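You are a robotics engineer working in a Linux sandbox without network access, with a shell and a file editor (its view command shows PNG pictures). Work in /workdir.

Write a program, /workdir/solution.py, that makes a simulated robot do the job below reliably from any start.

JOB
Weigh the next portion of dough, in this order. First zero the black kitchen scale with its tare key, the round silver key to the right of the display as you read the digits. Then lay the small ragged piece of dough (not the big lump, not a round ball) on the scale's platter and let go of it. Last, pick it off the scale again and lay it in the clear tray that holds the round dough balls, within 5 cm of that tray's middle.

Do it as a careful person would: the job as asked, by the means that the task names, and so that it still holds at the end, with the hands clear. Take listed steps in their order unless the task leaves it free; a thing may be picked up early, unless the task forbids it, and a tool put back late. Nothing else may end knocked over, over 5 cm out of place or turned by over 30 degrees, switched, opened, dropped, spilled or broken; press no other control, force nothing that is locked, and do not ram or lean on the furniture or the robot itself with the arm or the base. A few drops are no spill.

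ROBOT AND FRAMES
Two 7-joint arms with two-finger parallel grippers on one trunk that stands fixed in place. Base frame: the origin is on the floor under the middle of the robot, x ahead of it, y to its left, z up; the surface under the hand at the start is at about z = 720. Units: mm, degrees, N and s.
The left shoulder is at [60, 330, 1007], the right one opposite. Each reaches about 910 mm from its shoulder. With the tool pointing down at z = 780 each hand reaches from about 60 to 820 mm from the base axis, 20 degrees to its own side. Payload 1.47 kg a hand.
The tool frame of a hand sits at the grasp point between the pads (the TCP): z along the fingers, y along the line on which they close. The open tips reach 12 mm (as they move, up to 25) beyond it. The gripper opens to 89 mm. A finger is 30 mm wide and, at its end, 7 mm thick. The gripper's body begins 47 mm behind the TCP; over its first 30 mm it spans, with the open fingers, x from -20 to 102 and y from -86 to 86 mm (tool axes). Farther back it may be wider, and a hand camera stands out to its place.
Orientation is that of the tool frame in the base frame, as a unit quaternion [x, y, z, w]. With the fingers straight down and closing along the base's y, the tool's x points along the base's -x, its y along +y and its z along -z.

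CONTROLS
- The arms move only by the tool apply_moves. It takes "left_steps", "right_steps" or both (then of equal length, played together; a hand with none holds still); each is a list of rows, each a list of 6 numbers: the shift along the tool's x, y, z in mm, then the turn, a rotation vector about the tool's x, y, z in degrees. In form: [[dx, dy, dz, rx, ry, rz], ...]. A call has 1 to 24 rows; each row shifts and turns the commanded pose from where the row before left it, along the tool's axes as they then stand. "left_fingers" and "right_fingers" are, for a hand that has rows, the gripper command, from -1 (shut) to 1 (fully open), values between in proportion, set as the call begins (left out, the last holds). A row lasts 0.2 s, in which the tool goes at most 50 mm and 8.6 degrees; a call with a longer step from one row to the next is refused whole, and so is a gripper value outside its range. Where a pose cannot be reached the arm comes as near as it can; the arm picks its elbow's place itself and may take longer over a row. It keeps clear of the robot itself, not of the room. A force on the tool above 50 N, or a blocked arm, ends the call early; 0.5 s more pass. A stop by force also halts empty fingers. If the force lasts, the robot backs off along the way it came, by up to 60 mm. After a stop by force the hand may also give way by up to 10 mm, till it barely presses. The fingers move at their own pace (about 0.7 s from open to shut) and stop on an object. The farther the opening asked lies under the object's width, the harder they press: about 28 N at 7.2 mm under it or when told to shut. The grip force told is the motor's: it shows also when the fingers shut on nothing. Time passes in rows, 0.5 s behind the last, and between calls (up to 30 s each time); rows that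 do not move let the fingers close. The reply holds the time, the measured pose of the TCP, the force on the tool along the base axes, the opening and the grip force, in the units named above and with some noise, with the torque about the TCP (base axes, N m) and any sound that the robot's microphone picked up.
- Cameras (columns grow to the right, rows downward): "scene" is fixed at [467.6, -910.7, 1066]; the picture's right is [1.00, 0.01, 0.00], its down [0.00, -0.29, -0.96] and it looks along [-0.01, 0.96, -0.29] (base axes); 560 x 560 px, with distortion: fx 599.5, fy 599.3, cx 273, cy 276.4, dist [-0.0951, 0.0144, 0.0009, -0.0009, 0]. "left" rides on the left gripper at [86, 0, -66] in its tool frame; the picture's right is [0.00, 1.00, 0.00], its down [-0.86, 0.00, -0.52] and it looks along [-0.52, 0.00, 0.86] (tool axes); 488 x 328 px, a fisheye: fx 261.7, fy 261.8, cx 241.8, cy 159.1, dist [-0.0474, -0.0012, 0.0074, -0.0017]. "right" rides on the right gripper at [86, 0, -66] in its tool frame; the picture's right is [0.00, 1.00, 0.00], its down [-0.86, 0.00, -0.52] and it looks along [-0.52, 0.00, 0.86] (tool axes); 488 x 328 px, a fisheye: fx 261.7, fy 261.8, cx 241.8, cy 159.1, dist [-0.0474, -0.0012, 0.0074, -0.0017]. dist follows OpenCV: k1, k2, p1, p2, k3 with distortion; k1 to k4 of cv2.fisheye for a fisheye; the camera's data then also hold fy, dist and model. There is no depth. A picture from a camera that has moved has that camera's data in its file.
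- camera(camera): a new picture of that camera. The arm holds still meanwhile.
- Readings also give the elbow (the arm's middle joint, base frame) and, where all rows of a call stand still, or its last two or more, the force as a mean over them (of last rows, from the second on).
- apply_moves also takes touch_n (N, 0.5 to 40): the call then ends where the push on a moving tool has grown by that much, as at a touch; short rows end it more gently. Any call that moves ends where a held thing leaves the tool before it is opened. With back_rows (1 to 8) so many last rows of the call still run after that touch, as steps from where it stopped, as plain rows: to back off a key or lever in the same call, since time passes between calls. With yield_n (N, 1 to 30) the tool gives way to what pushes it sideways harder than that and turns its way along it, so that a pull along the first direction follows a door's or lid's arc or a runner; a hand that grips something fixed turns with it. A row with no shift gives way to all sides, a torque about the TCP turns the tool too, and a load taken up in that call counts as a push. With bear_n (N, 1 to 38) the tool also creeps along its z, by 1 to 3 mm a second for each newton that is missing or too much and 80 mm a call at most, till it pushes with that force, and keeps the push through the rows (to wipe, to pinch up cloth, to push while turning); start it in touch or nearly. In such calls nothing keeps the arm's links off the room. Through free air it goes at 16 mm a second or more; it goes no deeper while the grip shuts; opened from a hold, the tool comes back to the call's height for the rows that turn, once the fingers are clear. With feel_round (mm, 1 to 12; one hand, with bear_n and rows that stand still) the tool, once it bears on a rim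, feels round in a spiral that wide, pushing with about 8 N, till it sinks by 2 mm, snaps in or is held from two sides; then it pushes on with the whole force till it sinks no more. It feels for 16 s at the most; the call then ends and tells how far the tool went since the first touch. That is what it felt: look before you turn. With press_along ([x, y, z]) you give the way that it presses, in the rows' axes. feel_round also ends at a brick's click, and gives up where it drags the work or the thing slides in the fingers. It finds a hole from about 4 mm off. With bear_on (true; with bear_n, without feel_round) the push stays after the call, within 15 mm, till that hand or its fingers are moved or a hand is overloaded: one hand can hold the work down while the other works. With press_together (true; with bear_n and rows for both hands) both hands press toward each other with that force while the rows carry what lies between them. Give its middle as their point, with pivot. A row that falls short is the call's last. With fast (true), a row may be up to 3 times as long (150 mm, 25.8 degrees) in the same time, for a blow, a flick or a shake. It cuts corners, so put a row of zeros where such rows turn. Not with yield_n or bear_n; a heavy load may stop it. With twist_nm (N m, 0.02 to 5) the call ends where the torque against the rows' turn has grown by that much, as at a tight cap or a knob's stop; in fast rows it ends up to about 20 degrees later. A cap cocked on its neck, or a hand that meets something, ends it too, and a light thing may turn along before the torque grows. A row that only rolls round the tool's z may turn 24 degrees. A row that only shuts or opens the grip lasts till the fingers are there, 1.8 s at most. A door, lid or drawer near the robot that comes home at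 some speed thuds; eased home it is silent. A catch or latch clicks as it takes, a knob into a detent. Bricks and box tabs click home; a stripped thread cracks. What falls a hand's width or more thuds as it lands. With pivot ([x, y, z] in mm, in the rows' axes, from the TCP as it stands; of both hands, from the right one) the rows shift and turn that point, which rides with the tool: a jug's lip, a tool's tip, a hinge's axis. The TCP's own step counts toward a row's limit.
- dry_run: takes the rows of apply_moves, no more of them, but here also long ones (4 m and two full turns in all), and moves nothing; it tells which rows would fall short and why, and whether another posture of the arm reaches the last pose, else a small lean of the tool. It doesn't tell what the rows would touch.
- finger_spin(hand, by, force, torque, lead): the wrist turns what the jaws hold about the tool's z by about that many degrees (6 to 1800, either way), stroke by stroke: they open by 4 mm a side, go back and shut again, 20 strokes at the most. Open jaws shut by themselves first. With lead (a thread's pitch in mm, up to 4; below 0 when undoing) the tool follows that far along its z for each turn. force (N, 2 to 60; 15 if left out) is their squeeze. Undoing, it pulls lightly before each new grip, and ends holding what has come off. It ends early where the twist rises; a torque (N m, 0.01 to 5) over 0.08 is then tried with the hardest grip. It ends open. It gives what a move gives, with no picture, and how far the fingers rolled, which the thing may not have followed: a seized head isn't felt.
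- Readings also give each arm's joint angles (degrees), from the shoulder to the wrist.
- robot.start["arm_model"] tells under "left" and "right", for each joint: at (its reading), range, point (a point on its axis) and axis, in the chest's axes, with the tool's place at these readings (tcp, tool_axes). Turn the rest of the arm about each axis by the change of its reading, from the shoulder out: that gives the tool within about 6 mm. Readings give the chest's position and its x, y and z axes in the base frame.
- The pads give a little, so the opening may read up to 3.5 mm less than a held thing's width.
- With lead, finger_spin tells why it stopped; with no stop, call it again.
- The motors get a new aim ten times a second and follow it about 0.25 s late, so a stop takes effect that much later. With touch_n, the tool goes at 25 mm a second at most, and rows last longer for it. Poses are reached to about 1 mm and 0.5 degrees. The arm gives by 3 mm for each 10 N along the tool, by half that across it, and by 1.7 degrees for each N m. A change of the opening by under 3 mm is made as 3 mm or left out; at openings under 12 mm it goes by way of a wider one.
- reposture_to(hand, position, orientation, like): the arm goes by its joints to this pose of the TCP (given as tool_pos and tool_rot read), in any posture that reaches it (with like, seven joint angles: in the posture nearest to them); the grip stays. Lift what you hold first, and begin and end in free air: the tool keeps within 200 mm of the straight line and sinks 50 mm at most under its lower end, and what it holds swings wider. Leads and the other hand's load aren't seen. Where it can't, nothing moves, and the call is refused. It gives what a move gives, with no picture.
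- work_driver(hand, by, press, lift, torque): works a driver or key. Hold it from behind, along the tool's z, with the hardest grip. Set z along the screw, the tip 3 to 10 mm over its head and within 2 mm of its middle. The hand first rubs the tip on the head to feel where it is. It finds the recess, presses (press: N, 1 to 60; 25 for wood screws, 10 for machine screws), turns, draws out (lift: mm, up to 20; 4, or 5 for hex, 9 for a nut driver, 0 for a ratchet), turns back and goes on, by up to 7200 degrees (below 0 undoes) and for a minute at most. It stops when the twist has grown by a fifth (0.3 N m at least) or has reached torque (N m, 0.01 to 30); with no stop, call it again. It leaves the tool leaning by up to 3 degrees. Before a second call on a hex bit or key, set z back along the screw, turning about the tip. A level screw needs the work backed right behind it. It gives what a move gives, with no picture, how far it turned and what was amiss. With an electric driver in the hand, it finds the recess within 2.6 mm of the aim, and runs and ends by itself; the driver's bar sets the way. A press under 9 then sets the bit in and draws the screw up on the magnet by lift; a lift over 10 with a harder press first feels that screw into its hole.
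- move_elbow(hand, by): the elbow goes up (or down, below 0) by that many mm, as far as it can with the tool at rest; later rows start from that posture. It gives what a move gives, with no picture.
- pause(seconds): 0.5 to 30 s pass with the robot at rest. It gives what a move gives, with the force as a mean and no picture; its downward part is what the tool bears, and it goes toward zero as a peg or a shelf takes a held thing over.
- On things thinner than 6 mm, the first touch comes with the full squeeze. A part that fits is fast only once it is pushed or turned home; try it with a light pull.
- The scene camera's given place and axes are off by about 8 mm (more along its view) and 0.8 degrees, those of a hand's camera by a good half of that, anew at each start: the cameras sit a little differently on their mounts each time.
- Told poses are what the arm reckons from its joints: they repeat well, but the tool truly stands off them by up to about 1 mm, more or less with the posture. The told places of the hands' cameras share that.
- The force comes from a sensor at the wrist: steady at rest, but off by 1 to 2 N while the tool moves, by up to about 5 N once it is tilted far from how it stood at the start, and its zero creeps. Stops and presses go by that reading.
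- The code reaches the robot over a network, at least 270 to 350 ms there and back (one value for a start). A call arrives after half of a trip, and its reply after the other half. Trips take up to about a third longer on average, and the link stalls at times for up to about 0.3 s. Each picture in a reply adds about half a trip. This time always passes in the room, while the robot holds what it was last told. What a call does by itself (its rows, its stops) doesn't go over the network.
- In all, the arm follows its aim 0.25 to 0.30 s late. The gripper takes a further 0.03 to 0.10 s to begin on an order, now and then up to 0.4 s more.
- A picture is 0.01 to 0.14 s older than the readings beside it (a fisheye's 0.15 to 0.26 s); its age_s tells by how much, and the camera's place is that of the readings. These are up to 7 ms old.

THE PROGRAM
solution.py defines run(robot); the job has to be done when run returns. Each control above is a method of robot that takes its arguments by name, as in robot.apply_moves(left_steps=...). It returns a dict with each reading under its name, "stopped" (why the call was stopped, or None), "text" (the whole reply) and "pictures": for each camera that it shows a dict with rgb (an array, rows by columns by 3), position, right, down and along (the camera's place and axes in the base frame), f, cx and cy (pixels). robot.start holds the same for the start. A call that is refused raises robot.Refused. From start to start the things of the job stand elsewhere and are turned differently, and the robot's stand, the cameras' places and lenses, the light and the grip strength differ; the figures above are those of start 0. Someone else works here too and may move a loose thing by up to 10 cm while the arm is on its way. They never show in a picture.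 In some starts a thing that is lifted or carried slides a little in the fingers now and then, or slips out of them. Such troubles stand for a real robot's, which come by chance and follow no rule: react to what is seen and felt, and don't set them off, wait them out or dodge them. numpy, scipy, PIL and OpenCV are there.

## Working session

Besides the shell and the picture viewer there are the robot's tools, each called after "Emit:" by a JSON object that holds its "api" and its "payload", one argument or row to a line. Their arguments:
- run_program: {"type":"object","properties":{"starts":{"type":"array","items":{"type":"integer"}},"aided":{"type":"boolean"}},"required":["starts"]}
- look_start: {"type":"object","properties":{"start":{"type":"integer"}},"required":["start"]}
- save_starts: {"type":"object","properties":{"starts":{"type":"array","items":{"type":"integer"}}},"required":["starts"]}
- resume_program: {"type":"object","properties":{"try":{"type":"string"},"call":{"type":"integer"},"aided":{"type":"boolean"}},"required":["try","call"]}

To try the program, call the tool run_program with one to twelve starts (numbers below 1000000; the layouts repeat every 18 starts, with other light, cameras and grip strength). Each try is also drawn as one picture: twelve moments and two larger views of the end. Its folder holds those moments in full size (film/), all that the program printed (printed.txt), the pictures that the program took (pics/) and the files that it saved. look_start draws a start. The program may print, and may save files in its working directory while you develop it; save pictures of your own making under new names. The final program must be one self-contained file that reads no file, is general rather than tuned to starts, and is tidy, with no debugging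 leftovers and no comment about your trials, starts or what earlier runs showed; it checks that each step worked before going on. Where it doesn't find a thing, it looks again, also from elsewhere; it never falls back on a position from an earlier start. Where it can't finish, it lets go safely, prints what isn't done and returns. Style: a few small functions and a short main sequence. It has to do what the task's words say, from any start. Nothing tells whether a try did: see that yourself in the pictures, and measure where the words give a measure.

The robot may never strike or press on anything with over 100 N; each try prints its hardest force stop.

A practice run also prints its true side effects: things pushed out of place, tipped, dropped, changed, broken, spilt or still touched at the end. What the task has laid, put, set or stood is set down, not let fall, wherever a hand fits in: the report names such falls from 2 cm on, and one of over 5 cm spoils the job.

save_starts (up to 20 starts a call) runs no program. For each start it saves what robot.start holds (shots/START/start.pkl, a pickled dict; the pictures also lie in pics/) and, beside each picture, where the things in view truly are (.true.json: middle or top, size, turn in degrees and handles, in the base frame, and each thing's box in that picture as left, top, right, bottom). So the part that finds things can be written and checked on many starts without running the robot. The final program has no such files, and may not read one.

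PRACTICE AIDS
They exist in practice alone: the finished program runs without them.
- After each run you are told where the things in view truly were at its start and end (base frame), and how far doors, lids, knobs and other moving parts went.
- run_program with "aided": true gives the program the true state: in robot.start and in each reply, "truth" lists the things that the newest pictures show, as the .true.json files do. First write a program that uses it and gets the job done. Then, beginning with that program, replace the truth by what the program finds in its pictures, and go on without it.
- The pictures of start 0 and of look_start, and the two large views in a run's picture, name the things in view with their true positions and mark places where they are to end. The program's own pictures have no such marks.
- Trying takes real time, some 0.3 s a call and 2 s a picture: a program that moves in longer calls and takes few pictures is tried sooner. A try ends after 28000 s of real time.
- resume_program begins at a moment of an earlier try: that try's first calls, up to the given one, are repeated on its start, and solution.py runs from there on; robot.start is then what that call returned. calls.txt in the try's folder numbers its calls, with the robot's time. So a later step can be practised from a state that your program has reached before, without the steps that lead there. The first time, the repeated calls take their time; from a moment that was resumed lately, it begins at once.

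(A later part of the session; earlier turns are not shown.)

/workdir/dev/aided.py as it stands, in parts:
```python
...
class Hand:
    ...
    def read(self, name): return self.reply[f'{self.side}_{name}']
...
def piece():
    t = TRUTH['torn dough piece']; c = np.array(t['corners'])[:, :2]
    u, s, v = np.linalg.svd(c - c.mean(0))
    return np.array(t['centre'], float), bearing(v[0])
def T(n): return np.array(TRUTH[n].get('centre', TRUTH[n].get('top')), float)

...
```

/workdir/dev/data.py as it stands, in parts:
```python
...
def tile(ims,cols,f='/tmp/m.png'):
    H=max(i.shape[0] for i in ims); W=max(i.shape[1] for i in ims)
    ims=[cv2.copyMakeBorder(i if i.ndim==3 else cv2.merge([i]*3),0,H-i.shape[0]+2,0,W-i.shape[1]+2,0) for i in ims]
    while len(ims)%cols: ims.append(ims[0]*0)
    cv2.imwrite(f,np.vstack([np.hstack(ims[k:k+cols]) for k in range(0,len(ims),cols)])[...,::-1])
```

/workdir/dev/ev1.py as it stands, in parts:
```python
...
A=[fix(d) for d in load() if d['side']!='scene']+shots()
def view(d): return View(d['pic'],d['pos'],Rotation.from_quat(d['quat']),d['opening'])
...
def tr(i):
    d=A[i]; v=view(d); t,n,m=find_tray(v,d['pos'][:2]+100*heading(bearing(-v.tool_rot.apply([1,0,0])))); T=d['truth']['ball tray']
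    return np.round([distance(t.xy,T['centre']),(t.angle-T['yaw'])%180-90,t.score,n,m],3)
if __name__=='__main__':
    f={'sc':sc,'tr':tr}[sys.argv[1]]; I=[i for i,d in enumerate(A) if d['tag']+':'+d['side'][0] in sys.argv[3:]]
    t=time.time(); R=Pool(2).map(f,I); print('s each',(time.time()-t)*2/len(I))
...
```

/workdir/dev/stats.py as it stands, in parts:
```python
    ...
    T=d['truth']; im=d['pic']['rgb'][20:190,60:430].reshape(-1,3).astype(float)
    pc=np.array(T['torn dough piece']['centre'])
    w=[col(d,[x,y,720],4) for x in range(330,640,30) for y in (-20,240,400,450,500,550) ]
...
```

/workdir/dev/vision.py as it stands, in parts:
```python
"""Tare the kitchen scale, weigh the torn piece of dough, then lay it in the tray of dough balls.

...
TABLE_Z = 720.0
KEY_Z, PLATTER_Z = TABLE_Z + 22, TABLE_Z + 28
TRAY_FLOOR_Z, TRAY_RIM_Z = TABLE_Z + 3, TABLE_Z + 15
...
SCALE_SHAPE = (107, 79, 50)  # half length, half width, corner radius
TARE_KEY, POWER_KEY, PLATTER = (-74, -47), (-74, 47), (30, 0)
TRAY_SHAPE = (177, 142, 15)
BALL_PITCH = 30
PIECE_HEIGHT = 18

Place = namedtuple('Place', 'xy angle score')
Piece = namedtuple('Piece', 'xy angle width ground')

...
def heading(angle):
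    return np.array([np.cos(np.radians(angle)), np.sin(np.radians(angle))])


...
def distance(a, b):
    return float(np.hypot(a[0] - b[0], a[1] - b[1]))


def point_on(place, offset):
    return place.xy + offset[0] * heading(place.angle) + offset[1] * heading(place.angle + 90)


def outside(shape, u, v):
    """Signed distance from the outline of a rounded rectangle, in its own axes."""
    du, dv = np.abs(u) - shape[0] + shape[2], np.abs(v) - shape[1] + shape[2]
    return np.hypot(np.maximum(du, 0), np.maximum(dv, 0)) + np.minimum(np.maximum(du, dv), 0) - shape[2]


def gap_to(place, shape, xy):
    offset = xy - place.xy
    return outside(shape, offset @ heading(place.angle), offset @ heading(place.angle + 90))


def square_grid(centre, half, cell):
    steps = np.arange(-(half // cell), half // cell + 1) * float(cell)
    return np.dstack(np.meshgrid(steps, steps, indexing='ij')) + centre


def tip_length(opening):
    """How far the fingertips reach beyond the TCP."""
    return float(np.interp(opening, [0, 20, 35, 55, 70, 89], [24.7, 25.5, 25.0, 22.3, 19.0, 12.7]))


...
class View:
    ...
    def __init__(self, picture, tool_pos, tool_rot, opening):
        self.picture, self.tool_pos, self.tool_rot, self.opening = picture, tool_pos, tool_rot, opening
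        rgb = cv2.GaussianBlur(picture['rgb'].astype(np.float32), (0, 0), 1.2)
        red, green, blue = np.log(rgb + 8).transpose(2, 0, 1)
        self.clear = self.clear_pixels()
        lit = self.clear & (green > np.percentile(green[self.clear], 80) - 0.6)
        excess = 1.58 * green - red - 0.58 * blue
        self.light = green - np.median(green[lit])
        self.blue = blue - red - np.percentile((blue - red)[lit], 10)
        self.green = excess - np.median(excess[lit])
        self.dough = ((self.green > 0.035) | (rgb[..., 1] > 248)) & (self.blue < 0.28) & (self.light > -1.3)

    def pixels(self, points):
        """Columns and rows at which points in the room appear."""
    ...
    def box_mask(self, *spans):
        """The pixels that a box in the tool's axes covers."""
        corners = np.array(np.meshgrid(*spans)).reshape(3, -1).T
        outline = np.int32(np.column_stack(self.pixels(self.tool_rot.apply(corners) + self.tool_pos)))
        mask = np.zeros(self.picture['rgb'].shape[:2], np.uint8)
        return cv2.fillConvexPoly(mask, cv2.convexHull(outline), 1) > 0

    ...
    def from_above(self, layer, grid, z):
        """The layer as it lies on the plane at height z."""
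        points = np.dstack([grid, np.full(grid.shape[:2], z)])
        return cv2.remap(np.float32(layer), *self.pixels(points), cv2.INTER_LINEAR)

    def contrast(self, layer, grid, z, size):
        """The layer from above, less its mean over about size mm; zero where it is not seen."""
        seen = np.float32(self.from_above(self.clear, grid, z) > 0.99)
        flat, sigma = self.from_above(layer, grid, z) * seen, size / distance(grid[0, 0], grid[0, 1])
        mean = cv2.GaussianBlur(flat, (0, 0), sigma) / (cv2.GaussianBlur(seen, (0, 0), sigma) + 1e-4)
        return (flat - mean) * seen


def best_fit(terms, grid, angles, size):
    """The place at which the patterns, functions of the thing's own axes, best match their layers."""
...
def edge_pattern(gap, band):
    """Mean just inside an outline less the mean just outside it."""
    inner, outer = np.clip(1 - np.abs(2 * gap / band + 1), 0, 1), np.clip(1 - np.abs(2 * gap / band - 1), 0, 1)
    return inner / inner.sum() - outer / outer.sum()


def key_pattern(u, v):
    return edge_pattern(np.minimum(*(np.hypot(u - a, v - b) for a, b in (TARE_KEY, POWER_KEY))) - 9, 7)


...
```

```bash
cd /workdir; python3 - <<'E'
s=open('dev/vision.py').read()
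s=s.replace("""        red, green, blue = np.log(rgb + 8)""","""        rgb += 0.025 * np.maximum(rgb - 205, 0) ** 2  # cameras compress their highlights
        red, green, blue = np.log(rgb + 8)""")
open('dev/vision.py','w').write(s)
E
cat > dev/v3.py <<'E'
import sys; sys.path.insert(0,'dev')
from ev1 import *
rng=np.random.default_rng(0)
C={'wood':(160,90,20),'tray':(0,200,255),'scale':(120,120,255),'floor':(255,0,255),'piece':(255,255,0),'held':(0,255,0)}
S={k:[] for k in C}
for d in A:
    v=view(d); T=d['truth']; pc=np.array(T['torn dough piece']['centre']); t=T['ball tray']; tp=Place(np.array(t['centre'][:2]),t['yaw']-90,0); sp=Place(np.array(T['kitchen scale']['centre'][:2]),0,0)
    r=lambda n,a,b:rng.uniform(-1,1,(n,2))*[a,b]
    Q={'held' if d['tag'] in('lifted','carried','closed') else 'piece':np.c_[pc[:2]+r(25,6,6),np.full(25,pc[2]+6)],
       'scale':np.c_[sp.xy+r(40,90,70),np.full(40,745)],'tray':np.array([[*point_on(tp,o-[40,0]),725] for o in r(40,120,130)]),
       'wood':np.c_[sp.xy+r(30,130,150)+[50,360],np.full(30,720)],'floor':np.c_[sp.xy+r(10,200,60)+[150,-750],np.full(10,720)]}
    for k,P in Q.items():
        if k not in('piece','held'):
            P=P[np.linalg.norm(P[:,:2]-pc[:2],axis=1)>70]
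            if d['tag'] in('lifted','carried','closed'): continue
        if k=='wood': P=P[P[:,0]<600]
        if d['tag']=='watch' or not len(P): continue
        u,w=v.pixels(P); ok=(u>0)&(u<487)&(w>0)&(w<327); u,w=u[ok].astype(int),w[ok].astype(int)
        if k!='held' and d['tag']!='around': c=v.clear[w,u]; u,w=u[c],w[c]
        S[k]+=list(np.c_[v.green[w,u],v.blue[w,u],v.light[w,u]])
ims=[]
for (i,j,xs,ys) in((0,1,(-.06,.16),(-.2,.8)),(2,1,(-2,1.5),(-.2,.8)),(0,2,(-.06,.16),(-2,1.5))):
    im=np.zeros((520,520,3),np.uint8)
    for k,c in C.items():
        a=np.array(S[k]); x=((a[:,i]-xs[0])/(xs[1]-xs[0])*519).clip(0,519).astype(int); y=((a[:,j]-ys[0])/(ys[1]-ys[0])*519).clip(0,519).astype(int); im[519-y,x]=c
    for t in np.linspace(0,1,11)[1:-1]:
        cv2.putText(im,'%.2f'%(xs[0]+t*(xs[1]-xs[0])) if i else '%.3f'%(xs[0]+t*(xs[1]-xs[0])),(int(t*519)-15,515),0,.35,(255,255,255)); cv2.putText(im,'%.2f'%(ys[0]+t*(ys[1]-ys[0])),(0,int(519-t*519)+4),0,.35,(255,255,255))
    cv2.putText(im,'x %s y %s'%(['green','blue','light'][i],['green','blue','light'][j]),(100,15),0,.5,(255,255,255)); ims.append(im)
tile(ims,3)
E
python3 dev/v3.py
```

```text
Traceback (most recent call last):
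  File "/workdir/dev/v3.py", line 7, in <module>
    v=view(d); T=d['truth']; pc=np.array(T['torn dough piece']['centre']); t=T['ball tray']; tp=Place(np.array(t['centre'][:2]),t['yaw']-90,0); sp=Place(np.array(T['kitchen scale']['centre'][:2]),0,0)
                                                                                                                                                                  ~^^^^^^^^^^^^^^^^^
KeyError: 'kitchen scale'
```

View /tmp/m.png

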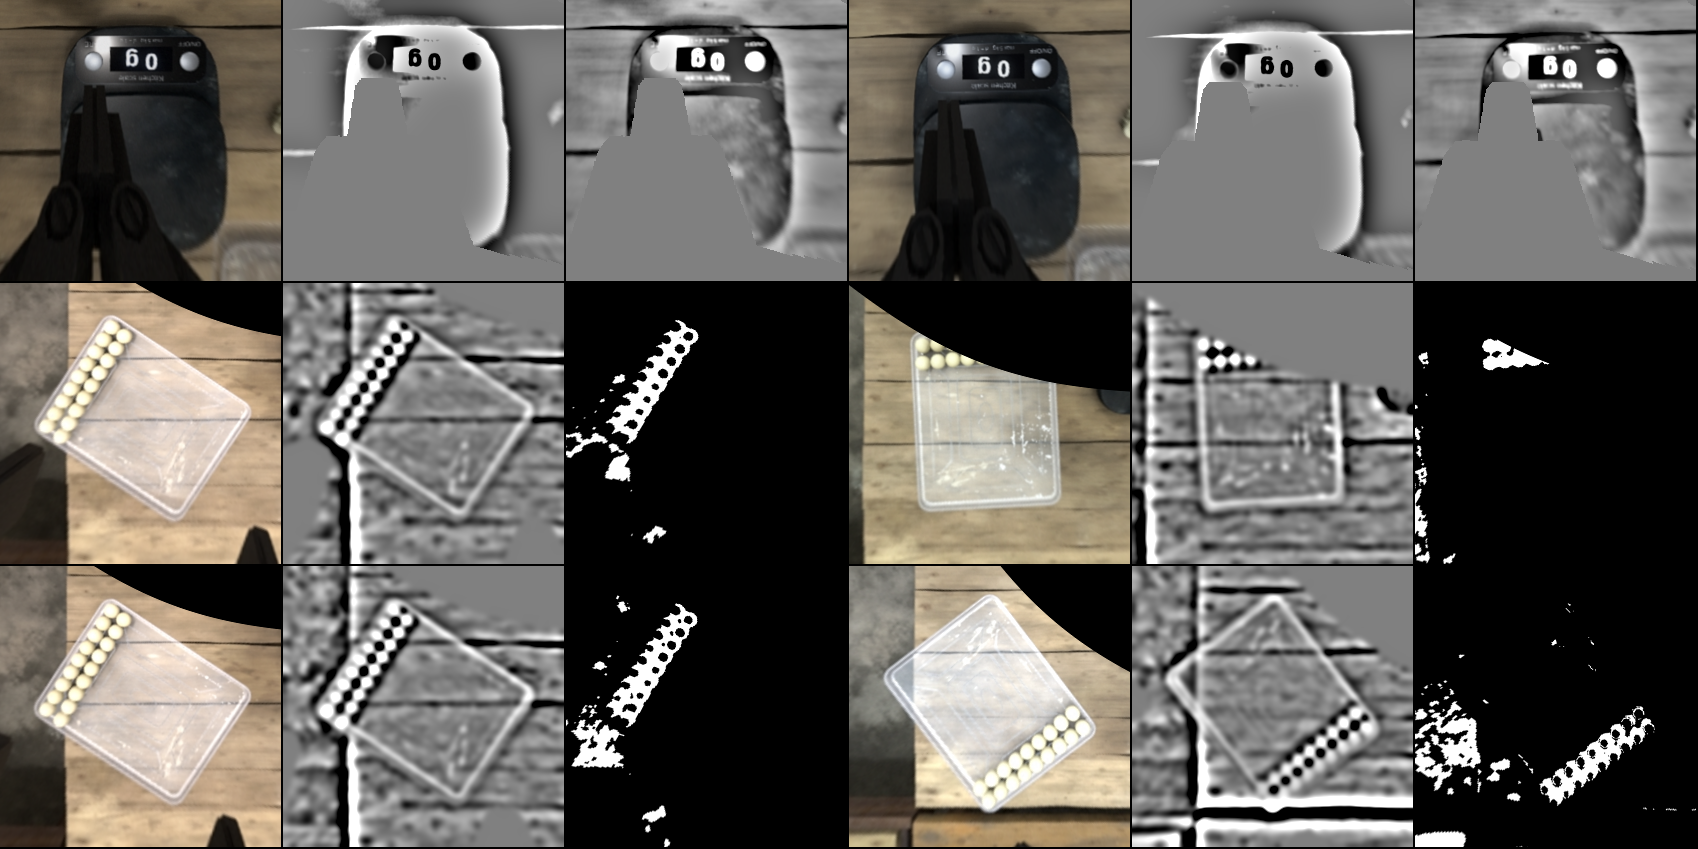

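```bash
cd /workdir; sed -i "s/np.array(T\['kitchen scale'\]\['centre'\]\[:2\])/np.array(T['tare key']['centre'][:2])+[74,47]/" dev/v3.py; python3 dev/v3.py && cp /tmp/m.png /tmp/m2.png
```

```text
(no output)
```

View /tmp/m2.png

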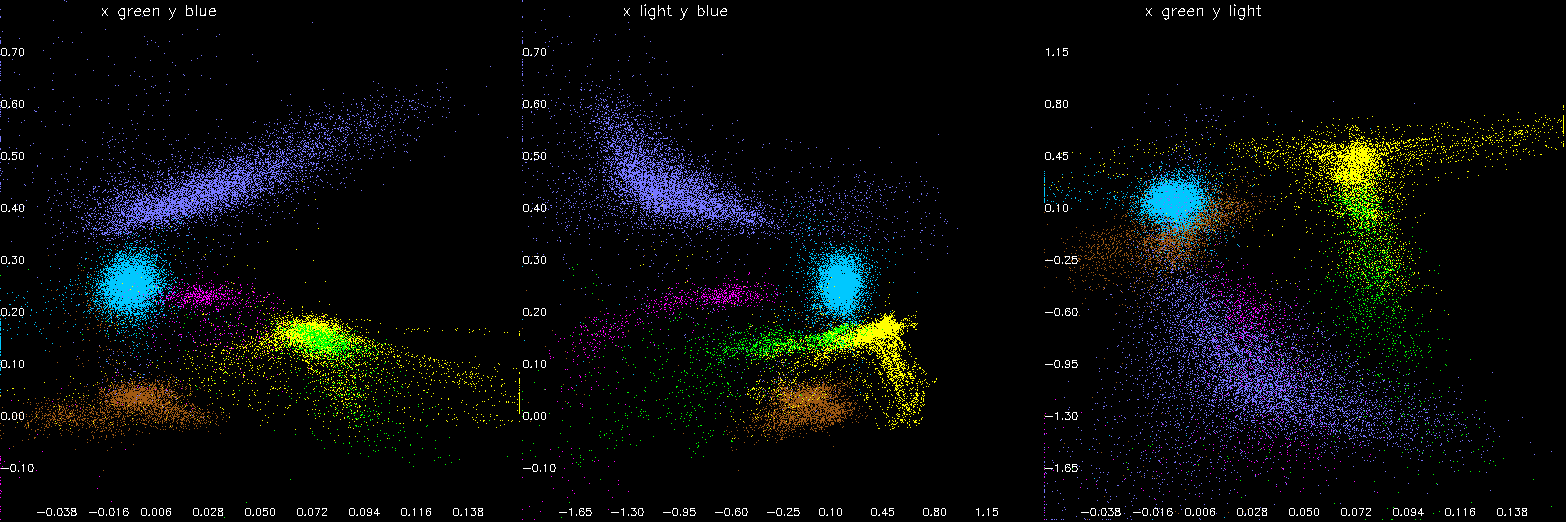

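```bash
cd /workdir; python3 - <<'E'
s=open('dev/vision.py').read()
s=s.replace("rgb += 0.025 *","rgb += 0.012 *")
s=s.replace("((self.green > 0.035) | (rgb[..., 1] > 248)) & (self.blue < 0.28) & (self.light > -1.3)","(self.green + 0.03 * np.minimum(self.light, 0.5) > 0.042) & (self.blue < 0.28) & (self.light > -1.3)")
a=s.index("def key_pattern"); 
s=s[:a]+'''def scale_outline(u, v):
    return edge_pattern(outside(SCALE_SHAPE, u, v), 14)


def scale_keys(u, v):
    return edge_pattern(np.minimum(*(np.hypot(u - a, v - b) for a, b in (TARE_KEY, POWER_KEY))) - 9, 7)


def find_scale(view, near):
    """A dark rounded slab with two bright round keys at one end."""
    def fit(grid, angles):
        dark = view.contrast(np.clip(4 * view.blue - view.light / 2, 0.5, 1.5), grid, KEY_Z, 15)
        light = np.tanh(view.contrast(view.light, grid, KEY_Z, 5) / 0.15)
        return best_fit([(dark, scale_outline), (0.3 * light, scale_keys)], grid, angles, 135)

    rough = fit(square_grid(near, 400, 3), range(0, 360, 4))
    scale = fit(square_grid(rough.xy, 140, 1), rough.angle + np.arange(-4, 4.1))
    return scale if scale.score > -1 else None


def find_balls(view, grid):
    """A map that is 1 at the middle of each round lump of dough that has others beside it."""
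    cell, z = distance(grid[0, 0], grid[0, 1]), TRAY_FLOOR_Z + BALL_PITCH / 2
    bulge = cv2.GaussianBlur(view.contrast(view.light, grid, z, 9), (0, 0), 5 / cell)
    doughy = cv2.GaussianBlur(view.from_above(view.dough, grid, z), (0, 0), 8 / cell) > 0.4
    peaks = doughy & (bulge > 0.02) & (bulge == ndimage.maximum_filter(bulge, int(0.8 * BALL_PITCH / cell)))
    gaps = np.linalg.norm(grid[peaks][:, None] - grid[peaks], axis=2)
    balls = np.zeros(peaks.shape, np.float32)
    balls[peaks] = (np.abs(gaps - BALL_PITCH) < 7).sum(1) >= 2
    return balls


def find_tray(view, near):
    """A bluish rectangular rim around the dough balls."""
    grid = square_grid(near, 450, 3)
    rim, balls = view.contrast(np.clip(view.blue, 0, 0.35), grid, TRAY_RIM_Z, 15), find_balls(view, grid)
    outline = lambda u, v: edge_pattern(outside(TRAY_SHAPE, u, v), 14)
    inside = lambda u, v: 0.1 * (outside(TRAY_SHAPE, u, v) < -5) / max(balls.sum(), 8)
    tray = best_fit([(rim, outline), (balls, inside)], grid, range(0, 180, 2), 240)
    return tray, balls.sum(), (gap_to(tray, TRAY_SHAPE, grid[balls > 0]) < 0).sum()


def best_grasp(points, obstacles):
    """Yaw and width of the narrowest pinch that leaves room for the fingers; points about the piece's middle."""
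    grasps = []
    for yaw in range(0, 180, 5):
        along, across = heading(yaw), heading(yaw + 90)
        width = np.ptp(points[np.abs(points @ along) < 15] @ across)
        blocked = (np.abs(obstacles @ along) < 20) & (np.abs(obstacles @ across) < (width + CLEARANCE) / 2 + 14)
        grasps.append((4 * np.std(points @ across) + 0.3 * blocked.sum(), yaw, width))
    return min(grasps)[1:]


def find_piece(view, near):
    """The small lone blob of dough nearest to where it is expected, on the table, the platter or the tray."""
    cell, pieces = 1.25, []
    grid = square_grid(near, 350, cell)
    for ground, blues in ((TABLE_Z, (-1, 0.15)), (TRAY_FLOOR_Z, (0.15, 0.35)), (PLATTER_Z, (0.35, 1))):
        dough, blue, clear = (view.from_above(layer, grid, ground + PIECE_HEIGHT / 2)
                              for layer in (view.dough, view.blue, view.clear))
        dough = cv2.GaussianBlur(dough, (0, 0), 1.5 / cell) > 0.5
        labels, _ = ndimage.label(ndimage.binary_fill_holes(dough))
        for label in np.flatnonzero(np.abs(np.bincount(labels.ravel()) * cell ** 2 - 1200) < 800):
            gap = cv2.distanceTransform(np.uint8(labels != label), cv2.DIST_L2, 3) * cell
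            points, ring = grid[gap == 0], (gap > 4) & (gap < 12)
            xy, around = points.mean(0), np.median(blue[ring])
            lone = clear[gap < 3].min() > 0.5 and dough[ring].mean() < 0.15
            if lone and blues[0] <= around < blues[1] and np.linalg.norm(points - xy, axis=1).max() < 42:
                obstacles = grid[(gap > 4) & (gap < 60) & (dough | (blue > around + 0.15)) & (clear > 0.5)]
                pieces.append(Piece(xy, *best_grasp(points - xy, obstacles - xy), ground))
    return min(pieces, key=lambda piece: distance(piece.xy, near), default=None), len(pieces)


def dough_between_fingers(view):
    """The share of the space between the fingertips that shows dough."""
    half, tip = view.opening / 2 + 5, tip_length(view.opening)
    return view.dough[view.box_mask((-12, 8), (-half, half), (tip - 14, tip - 6))].mean()
'''
s=s.replace("PIECE_HEIGHT = 18","PIECE_HEIGHT = 18\nCLEARANCE = 32")
s=s.replace("'xy angle width ground'","'xy yaw width ground'")
open('dev/vision.py','w').write(s)
s=open('dev/ev1.py').read()
s=s.replace("if __name__","""def pc(i):
    d=A[i]; v=view(d); p,n=find_piece(v,d['pos'][:2]); T=d['truth']['torn dough piece']
    if p is None: return np.array([999,0,0,0,0])
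    return np.round([distance(p.xy,T['centre']),p.yaw,p.width,T['centre'][2]-p.ground,n],1)
def hd(i): return np.round([0,0,dough_between_fingers(view(A[i]))],2)
if __name__""").replace("'tr':tr}","'tr':tr,'pc':pc,'hd':hd}")
open('dev/ev1.py','w').write(s)
E
python3 dev/ev1.py sc 15 survey:l survey:r scale_mid:l key_near:l key_after:l carried:l laid:l on_scale:l piece_mid:r piece_near:r tray_end:r ; python3 dev/ev1.py tr 25 survey:r tray:r tray_end:r carried:r laid:r parked:l start:r; python3 dev/ev1.py pc 15 survey:l survey:r scale_mid:l piece_mid:l piece_near:l laid:l on_scale:l piece_mid:r piece_near:r laid:r tray_end:r start:l start:r; python3 dev/ev1.py hd 1 {piece_near,around,closed,lifted,carried,laid}:{l,r}
```

```text
s each 0.681983058414762
('survey', 'left') 12 / 12 min [ 1.49 -1.    0.71] med [4.33 0.   0.96] max [7.82 1.   1.07]
('survey', 'right') 1 / 12 min [13.76  0.    0.84] med [13.76  0.    0.84] max [13.76  0.    0.84]
    bad (top): [('008_start8', [261.1, -60.0, 0.38]), ('008_start3', [144.97, 80.0, 0.35]), ('008_start14', [291.8, -88.0, 0.34]), ('008_start11', [292.1, -82.0, 0.33])]
('scale_mid', 'left') 12 / 12 min [2.33 0.   0.8 ] med [3.49  0.    1.055] max [6.  1.  1.1]
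('key_near', 'left') 12 / 12 min [ 1.   -1.    0.59] med [3.48  1.    0.695] max [7.32 2.   0.77]
('key_after', 'left') 12 / 12 min [ 0.73 -1.    0.57] med [3.87  1.    0.705] max [8.88 2.   0.81]
('carried', 'left') 10 / 11 min [0.89 0.   0.51] med [3.45 0.5  0.66] max [7.44 1.   0.79]
    bad (top): [('008_start8', [105.79, 88.0, 0.48])]
('laid', 'left') 10 / 11 min [1.74 0.   0.61] med [3.345 1.    0.71 ] max [6.52 1.   0.9 ]
    bad (top): [('008_start8', [103.19, 88.0, 0.49])]
('on_scale', 'left') 11 / 11 min [0.39 0.   0.69] med [4.04 1.   0.98] max [7.3  2.   1.09]
('piece_mid', 'right') 11 / 11 min [ 2.32 -2.    0.65] med [ 3.95 -1.    0.79] max [10.08  0.    1.04]
('piece_near', 'right') 11 / 11 min [ 0.4  -1.    0.62] med [5.55 0.   0.88] max [10.29  0.    0.97]
('tray_end', 'right') 0 / 11
    bad (top): [('007_start6', [237.7, 1.0, 0.35]), ('008_start11', [293.43, -82.0, 0.34]), ('008_start8', [259.18, -60.0, 0.32]), ('008_start4', [614.18, 93.0, 0.3])]
s each 0.8672906678298424
('survey', 'right') 12 / 12 min [ 2.    -1.     0.156  5.     5.   ] med [ 5.708  0.     0.206 17.    17.   ] max [11.259  1.     0.245 18.    18.   ]
('parked', 'left') 0 / 11
    bad (top): [('008_start2', [408.639, -89.0, 0.176, 8.0, 8.0]), ('008_start4', [623.484, -40.0, 0.174, 12.0, 12.0]), ('008_start1', [559.656, 80.0, 0.173, 9.0, 9.0]), ('008_start15', [626.384, -59.0, 0.162, 8.0, 8.0])]
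('tray', 'right') 11 / 11 min [ 0.749 -1.     0.181 12.    12.   ] med [ 6.981  0.     0.211 18.    16.   ] max [14.259  1.     0.252 23.    18.   ]
('carried', 'right') 9 / 11 min [ 2.86  -6.     0.046  2.     2.   ] med [6.861 1.    0.13  8.    8.   ] max [23.819  2.     0.147 14.    14.   ]
    bad (top): [('008_start1', [44.527, -6.0, 0.08, 4.0, 4.0]), ('008_start8', [72.509, 1.0, 0.047, 0.0, 0.0])]
('laid', 'right') 9 / 11 min [ 2.734 -6.     0.041  1.     1.   ] med [5.278 0.    0.115 6.    6.   ] max [21.315  3.     0.144 12.    12.   ]
    bad (top): [('008_start1', [38.64, -6.0, 0.061, 2.0, 2.0]), ('008_start8', [68.809, -1.0, 0.048, 0.0, 0.0])]
('tray_end', 'right') 11 / 11 min [ 1.233 -2.     0.174 10.    10.   ] med [ 4.648  0.     0.206 18.    18.   ] max [17.181  1.     0.245 18.    18.   ]
('start', 'right') 69 / 78 min [ 0.424 -2.     0.055  0.     0.   ] med [ 7.473  0.     0.19  13.    13.   ] max [22.618  1.     0.227 21.    18.   ]
    bad (top): [('s62', [51.52, 89.0, 0.186, 18.0, 18.0]), ('s48', [43.347, -90.0, 0.18, 18.0, 18.0]), ('s68', [47.103, -89.0, 0.18, 18.0, 18.0]), ('s11', [48.452, -90.0, 0.172, 18.0, 18.0])]
s each 0.20076346397399902
('survey', 'left') 12 / 12 min [  2.2 120.   32.3   7.    1. ] med [  4.25 120.    33.55   7.     1.  ] max [  9.  125.   34.6   7.    2. ]
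('survey', 'right') 0 / 12
    bad (top): [('007_start0', [999, 0, 0, 0, 0]), ('007_start6', [999, 0, 0, 0, 0]), ('008_start1', [999, 0, 0, 0, 0]), ('008_start11', [999, 0, 0, 0, 0])]
('scale_mid', 'left') 8 / 12 min [  1.6 110.   37.    7.    1. ] med [  5.  112.5  38.1   7.    1. ] max [  9.5 115.   39.7   7.    1. ]
    bad (top): [('007_start6', [999, 0, 0, 0, 0]), ('008_start1', [999, 0, 0, 0, 0]), ('008_start3', [999, 0, 0, 0, 0]), ('008_start8', [999, 0, 0, 0, 0])]
('piece_mid', 'left') 11 / 11 min [  1.1 120.   30.9   7.    1. ] med [  3.3 120.   33.6   7.    1. ] max [  7.2 125.   34.4   7.    1. ]
('piece_near', 'left') 11 / 11 min [  1.4 120.   28.1   7.    1. ] med [  3.  120.   29.7   7.    1. ] max [  5.8 120.   30.7   7.    1. ]
('laid', 'left') 11 / 11 min [  1.  105.   25.5   7.    1. ] med [  3.6 110.   27.4   8.    1. ] max [  5.8 120.   29.6   8.    1. ]
('on_scale', 'left') 11 / 11 min [  1.2 115.   25.1   7.    1. ] med [  2.9 120.   26.3   8.    1. ] max [  6.2 120.   27.4   8.    1. ]
('piece_mid', 'right') 11 / 11 min [  1.6 115.   25.8   7.    1. ] med [  3.9 120.   27.3   8.    1. ] max [ 10.  125.   28.9   8.    1. ]
('piece_near', 'right') 11 / 11 min [  1.  115.   23.4   7.    1. ] med [  3.3 120.   24.3   8.    1. ] max [  9.2 120.   25.8   8.    1. ]
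('laid', 'right') 11 / 11 min [  0.6 115.   19.6   8.    1. ] med [  3.2 120.   21.    9.    1. ] max [  9. 120.  22.  12.   1.]
('tray_end', 'right') 11 / 11 min [  1.4 115.   20.7   8.    1. ] med [  4.3 120.   21.3   9.    1. ] max [ 13.1 120.   24.6   9.    3. ]
('start', 'left') 70 / 78 min [  0.1 105.   29.3   7.    1. ] med [  4.4 120.   32.6   7.    1. ] max [ 11.7 125.   36.5   7.    2. ]
    bad (top): [('s14', [999, 0, 0, 0, 0]), ('s35', [999, 0, 0, 0, 0]), ('s40', [999, 0, 0, 0, 0]), ('s62', [999, 0, 0, 0, 0])]
('start', 'right') 1 / 78 min [ 12.7 135.   36.2   7.    1. ] med [ 12.7 135.   36.2   7.    1. ] max [ 12.7 135.   36.2   7.    1. ]
    bad (top): [('s43', [781.2, 25.0, 42.9, 7.0, 1.0]), ('s52', [22.3, 165.0, 25.6, 7.0, 1.0]), ('s39', [752.9, 0.0, 22.5, 7.0, 1.0]), ('s74', [15.9, 170.0, 21.9, 7.0, 1.0])]
s each 0.012634772242921772
('piece_near', 'left') 11 / 11 min [0. 0. 0.] med [0. 0. 0.] max [0. 0. 0.]
('around', 'left') 11 / 11 min [0.   0.   0.31] med [0.   0.   0.37] max [0.   0.   0.44]
('closed', 'left') 11 / 11 min [0.   0.   0.52] med [0.   0.   0.59] max [0.  0.  0.7]
('lifted', 'left') 11 / 11 min [0.  0.  0.5] med [0.   0.   0.59] max [0.   0.   0.69]
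('carried', 'left') 11 / 11 min [0.   0.   0.44] med [0.  0.  0.6] max [0.   0.   0.69]
('laid', 'left') 11 / 11 min [0. 0. 0.] med [0. 0. 0.] max [0. 0. 0.]
('piece_near', 'right') 11 / 11 min [0. 0. 0.] med [0. 0. 0.] max [0. 0. 0.]
('around', 'right') 11 / 11 min [0.   0.   0.26] med [0.   0.   0.31] max [0.   0.   0.37]
('closed', 'right') 11 / 11 min [0.   0.   0.51] med [0.   0.   0.58] max [0.   0.   0.65]
('lifted', 'right') 11 / 11 min [0.   0.   0.49] med [0.   0.   0.58] max [0.   0.   0.65]
('carried', 'right') 11 / 11 min [0.   0.   0.17] med [0.   0.   0.48] max [0.   0.   0.57]
('laid', 'right') 11 / 11 min [0. 0. 0.] med [0. 0. 0.] max [0. 0. 0.]
```

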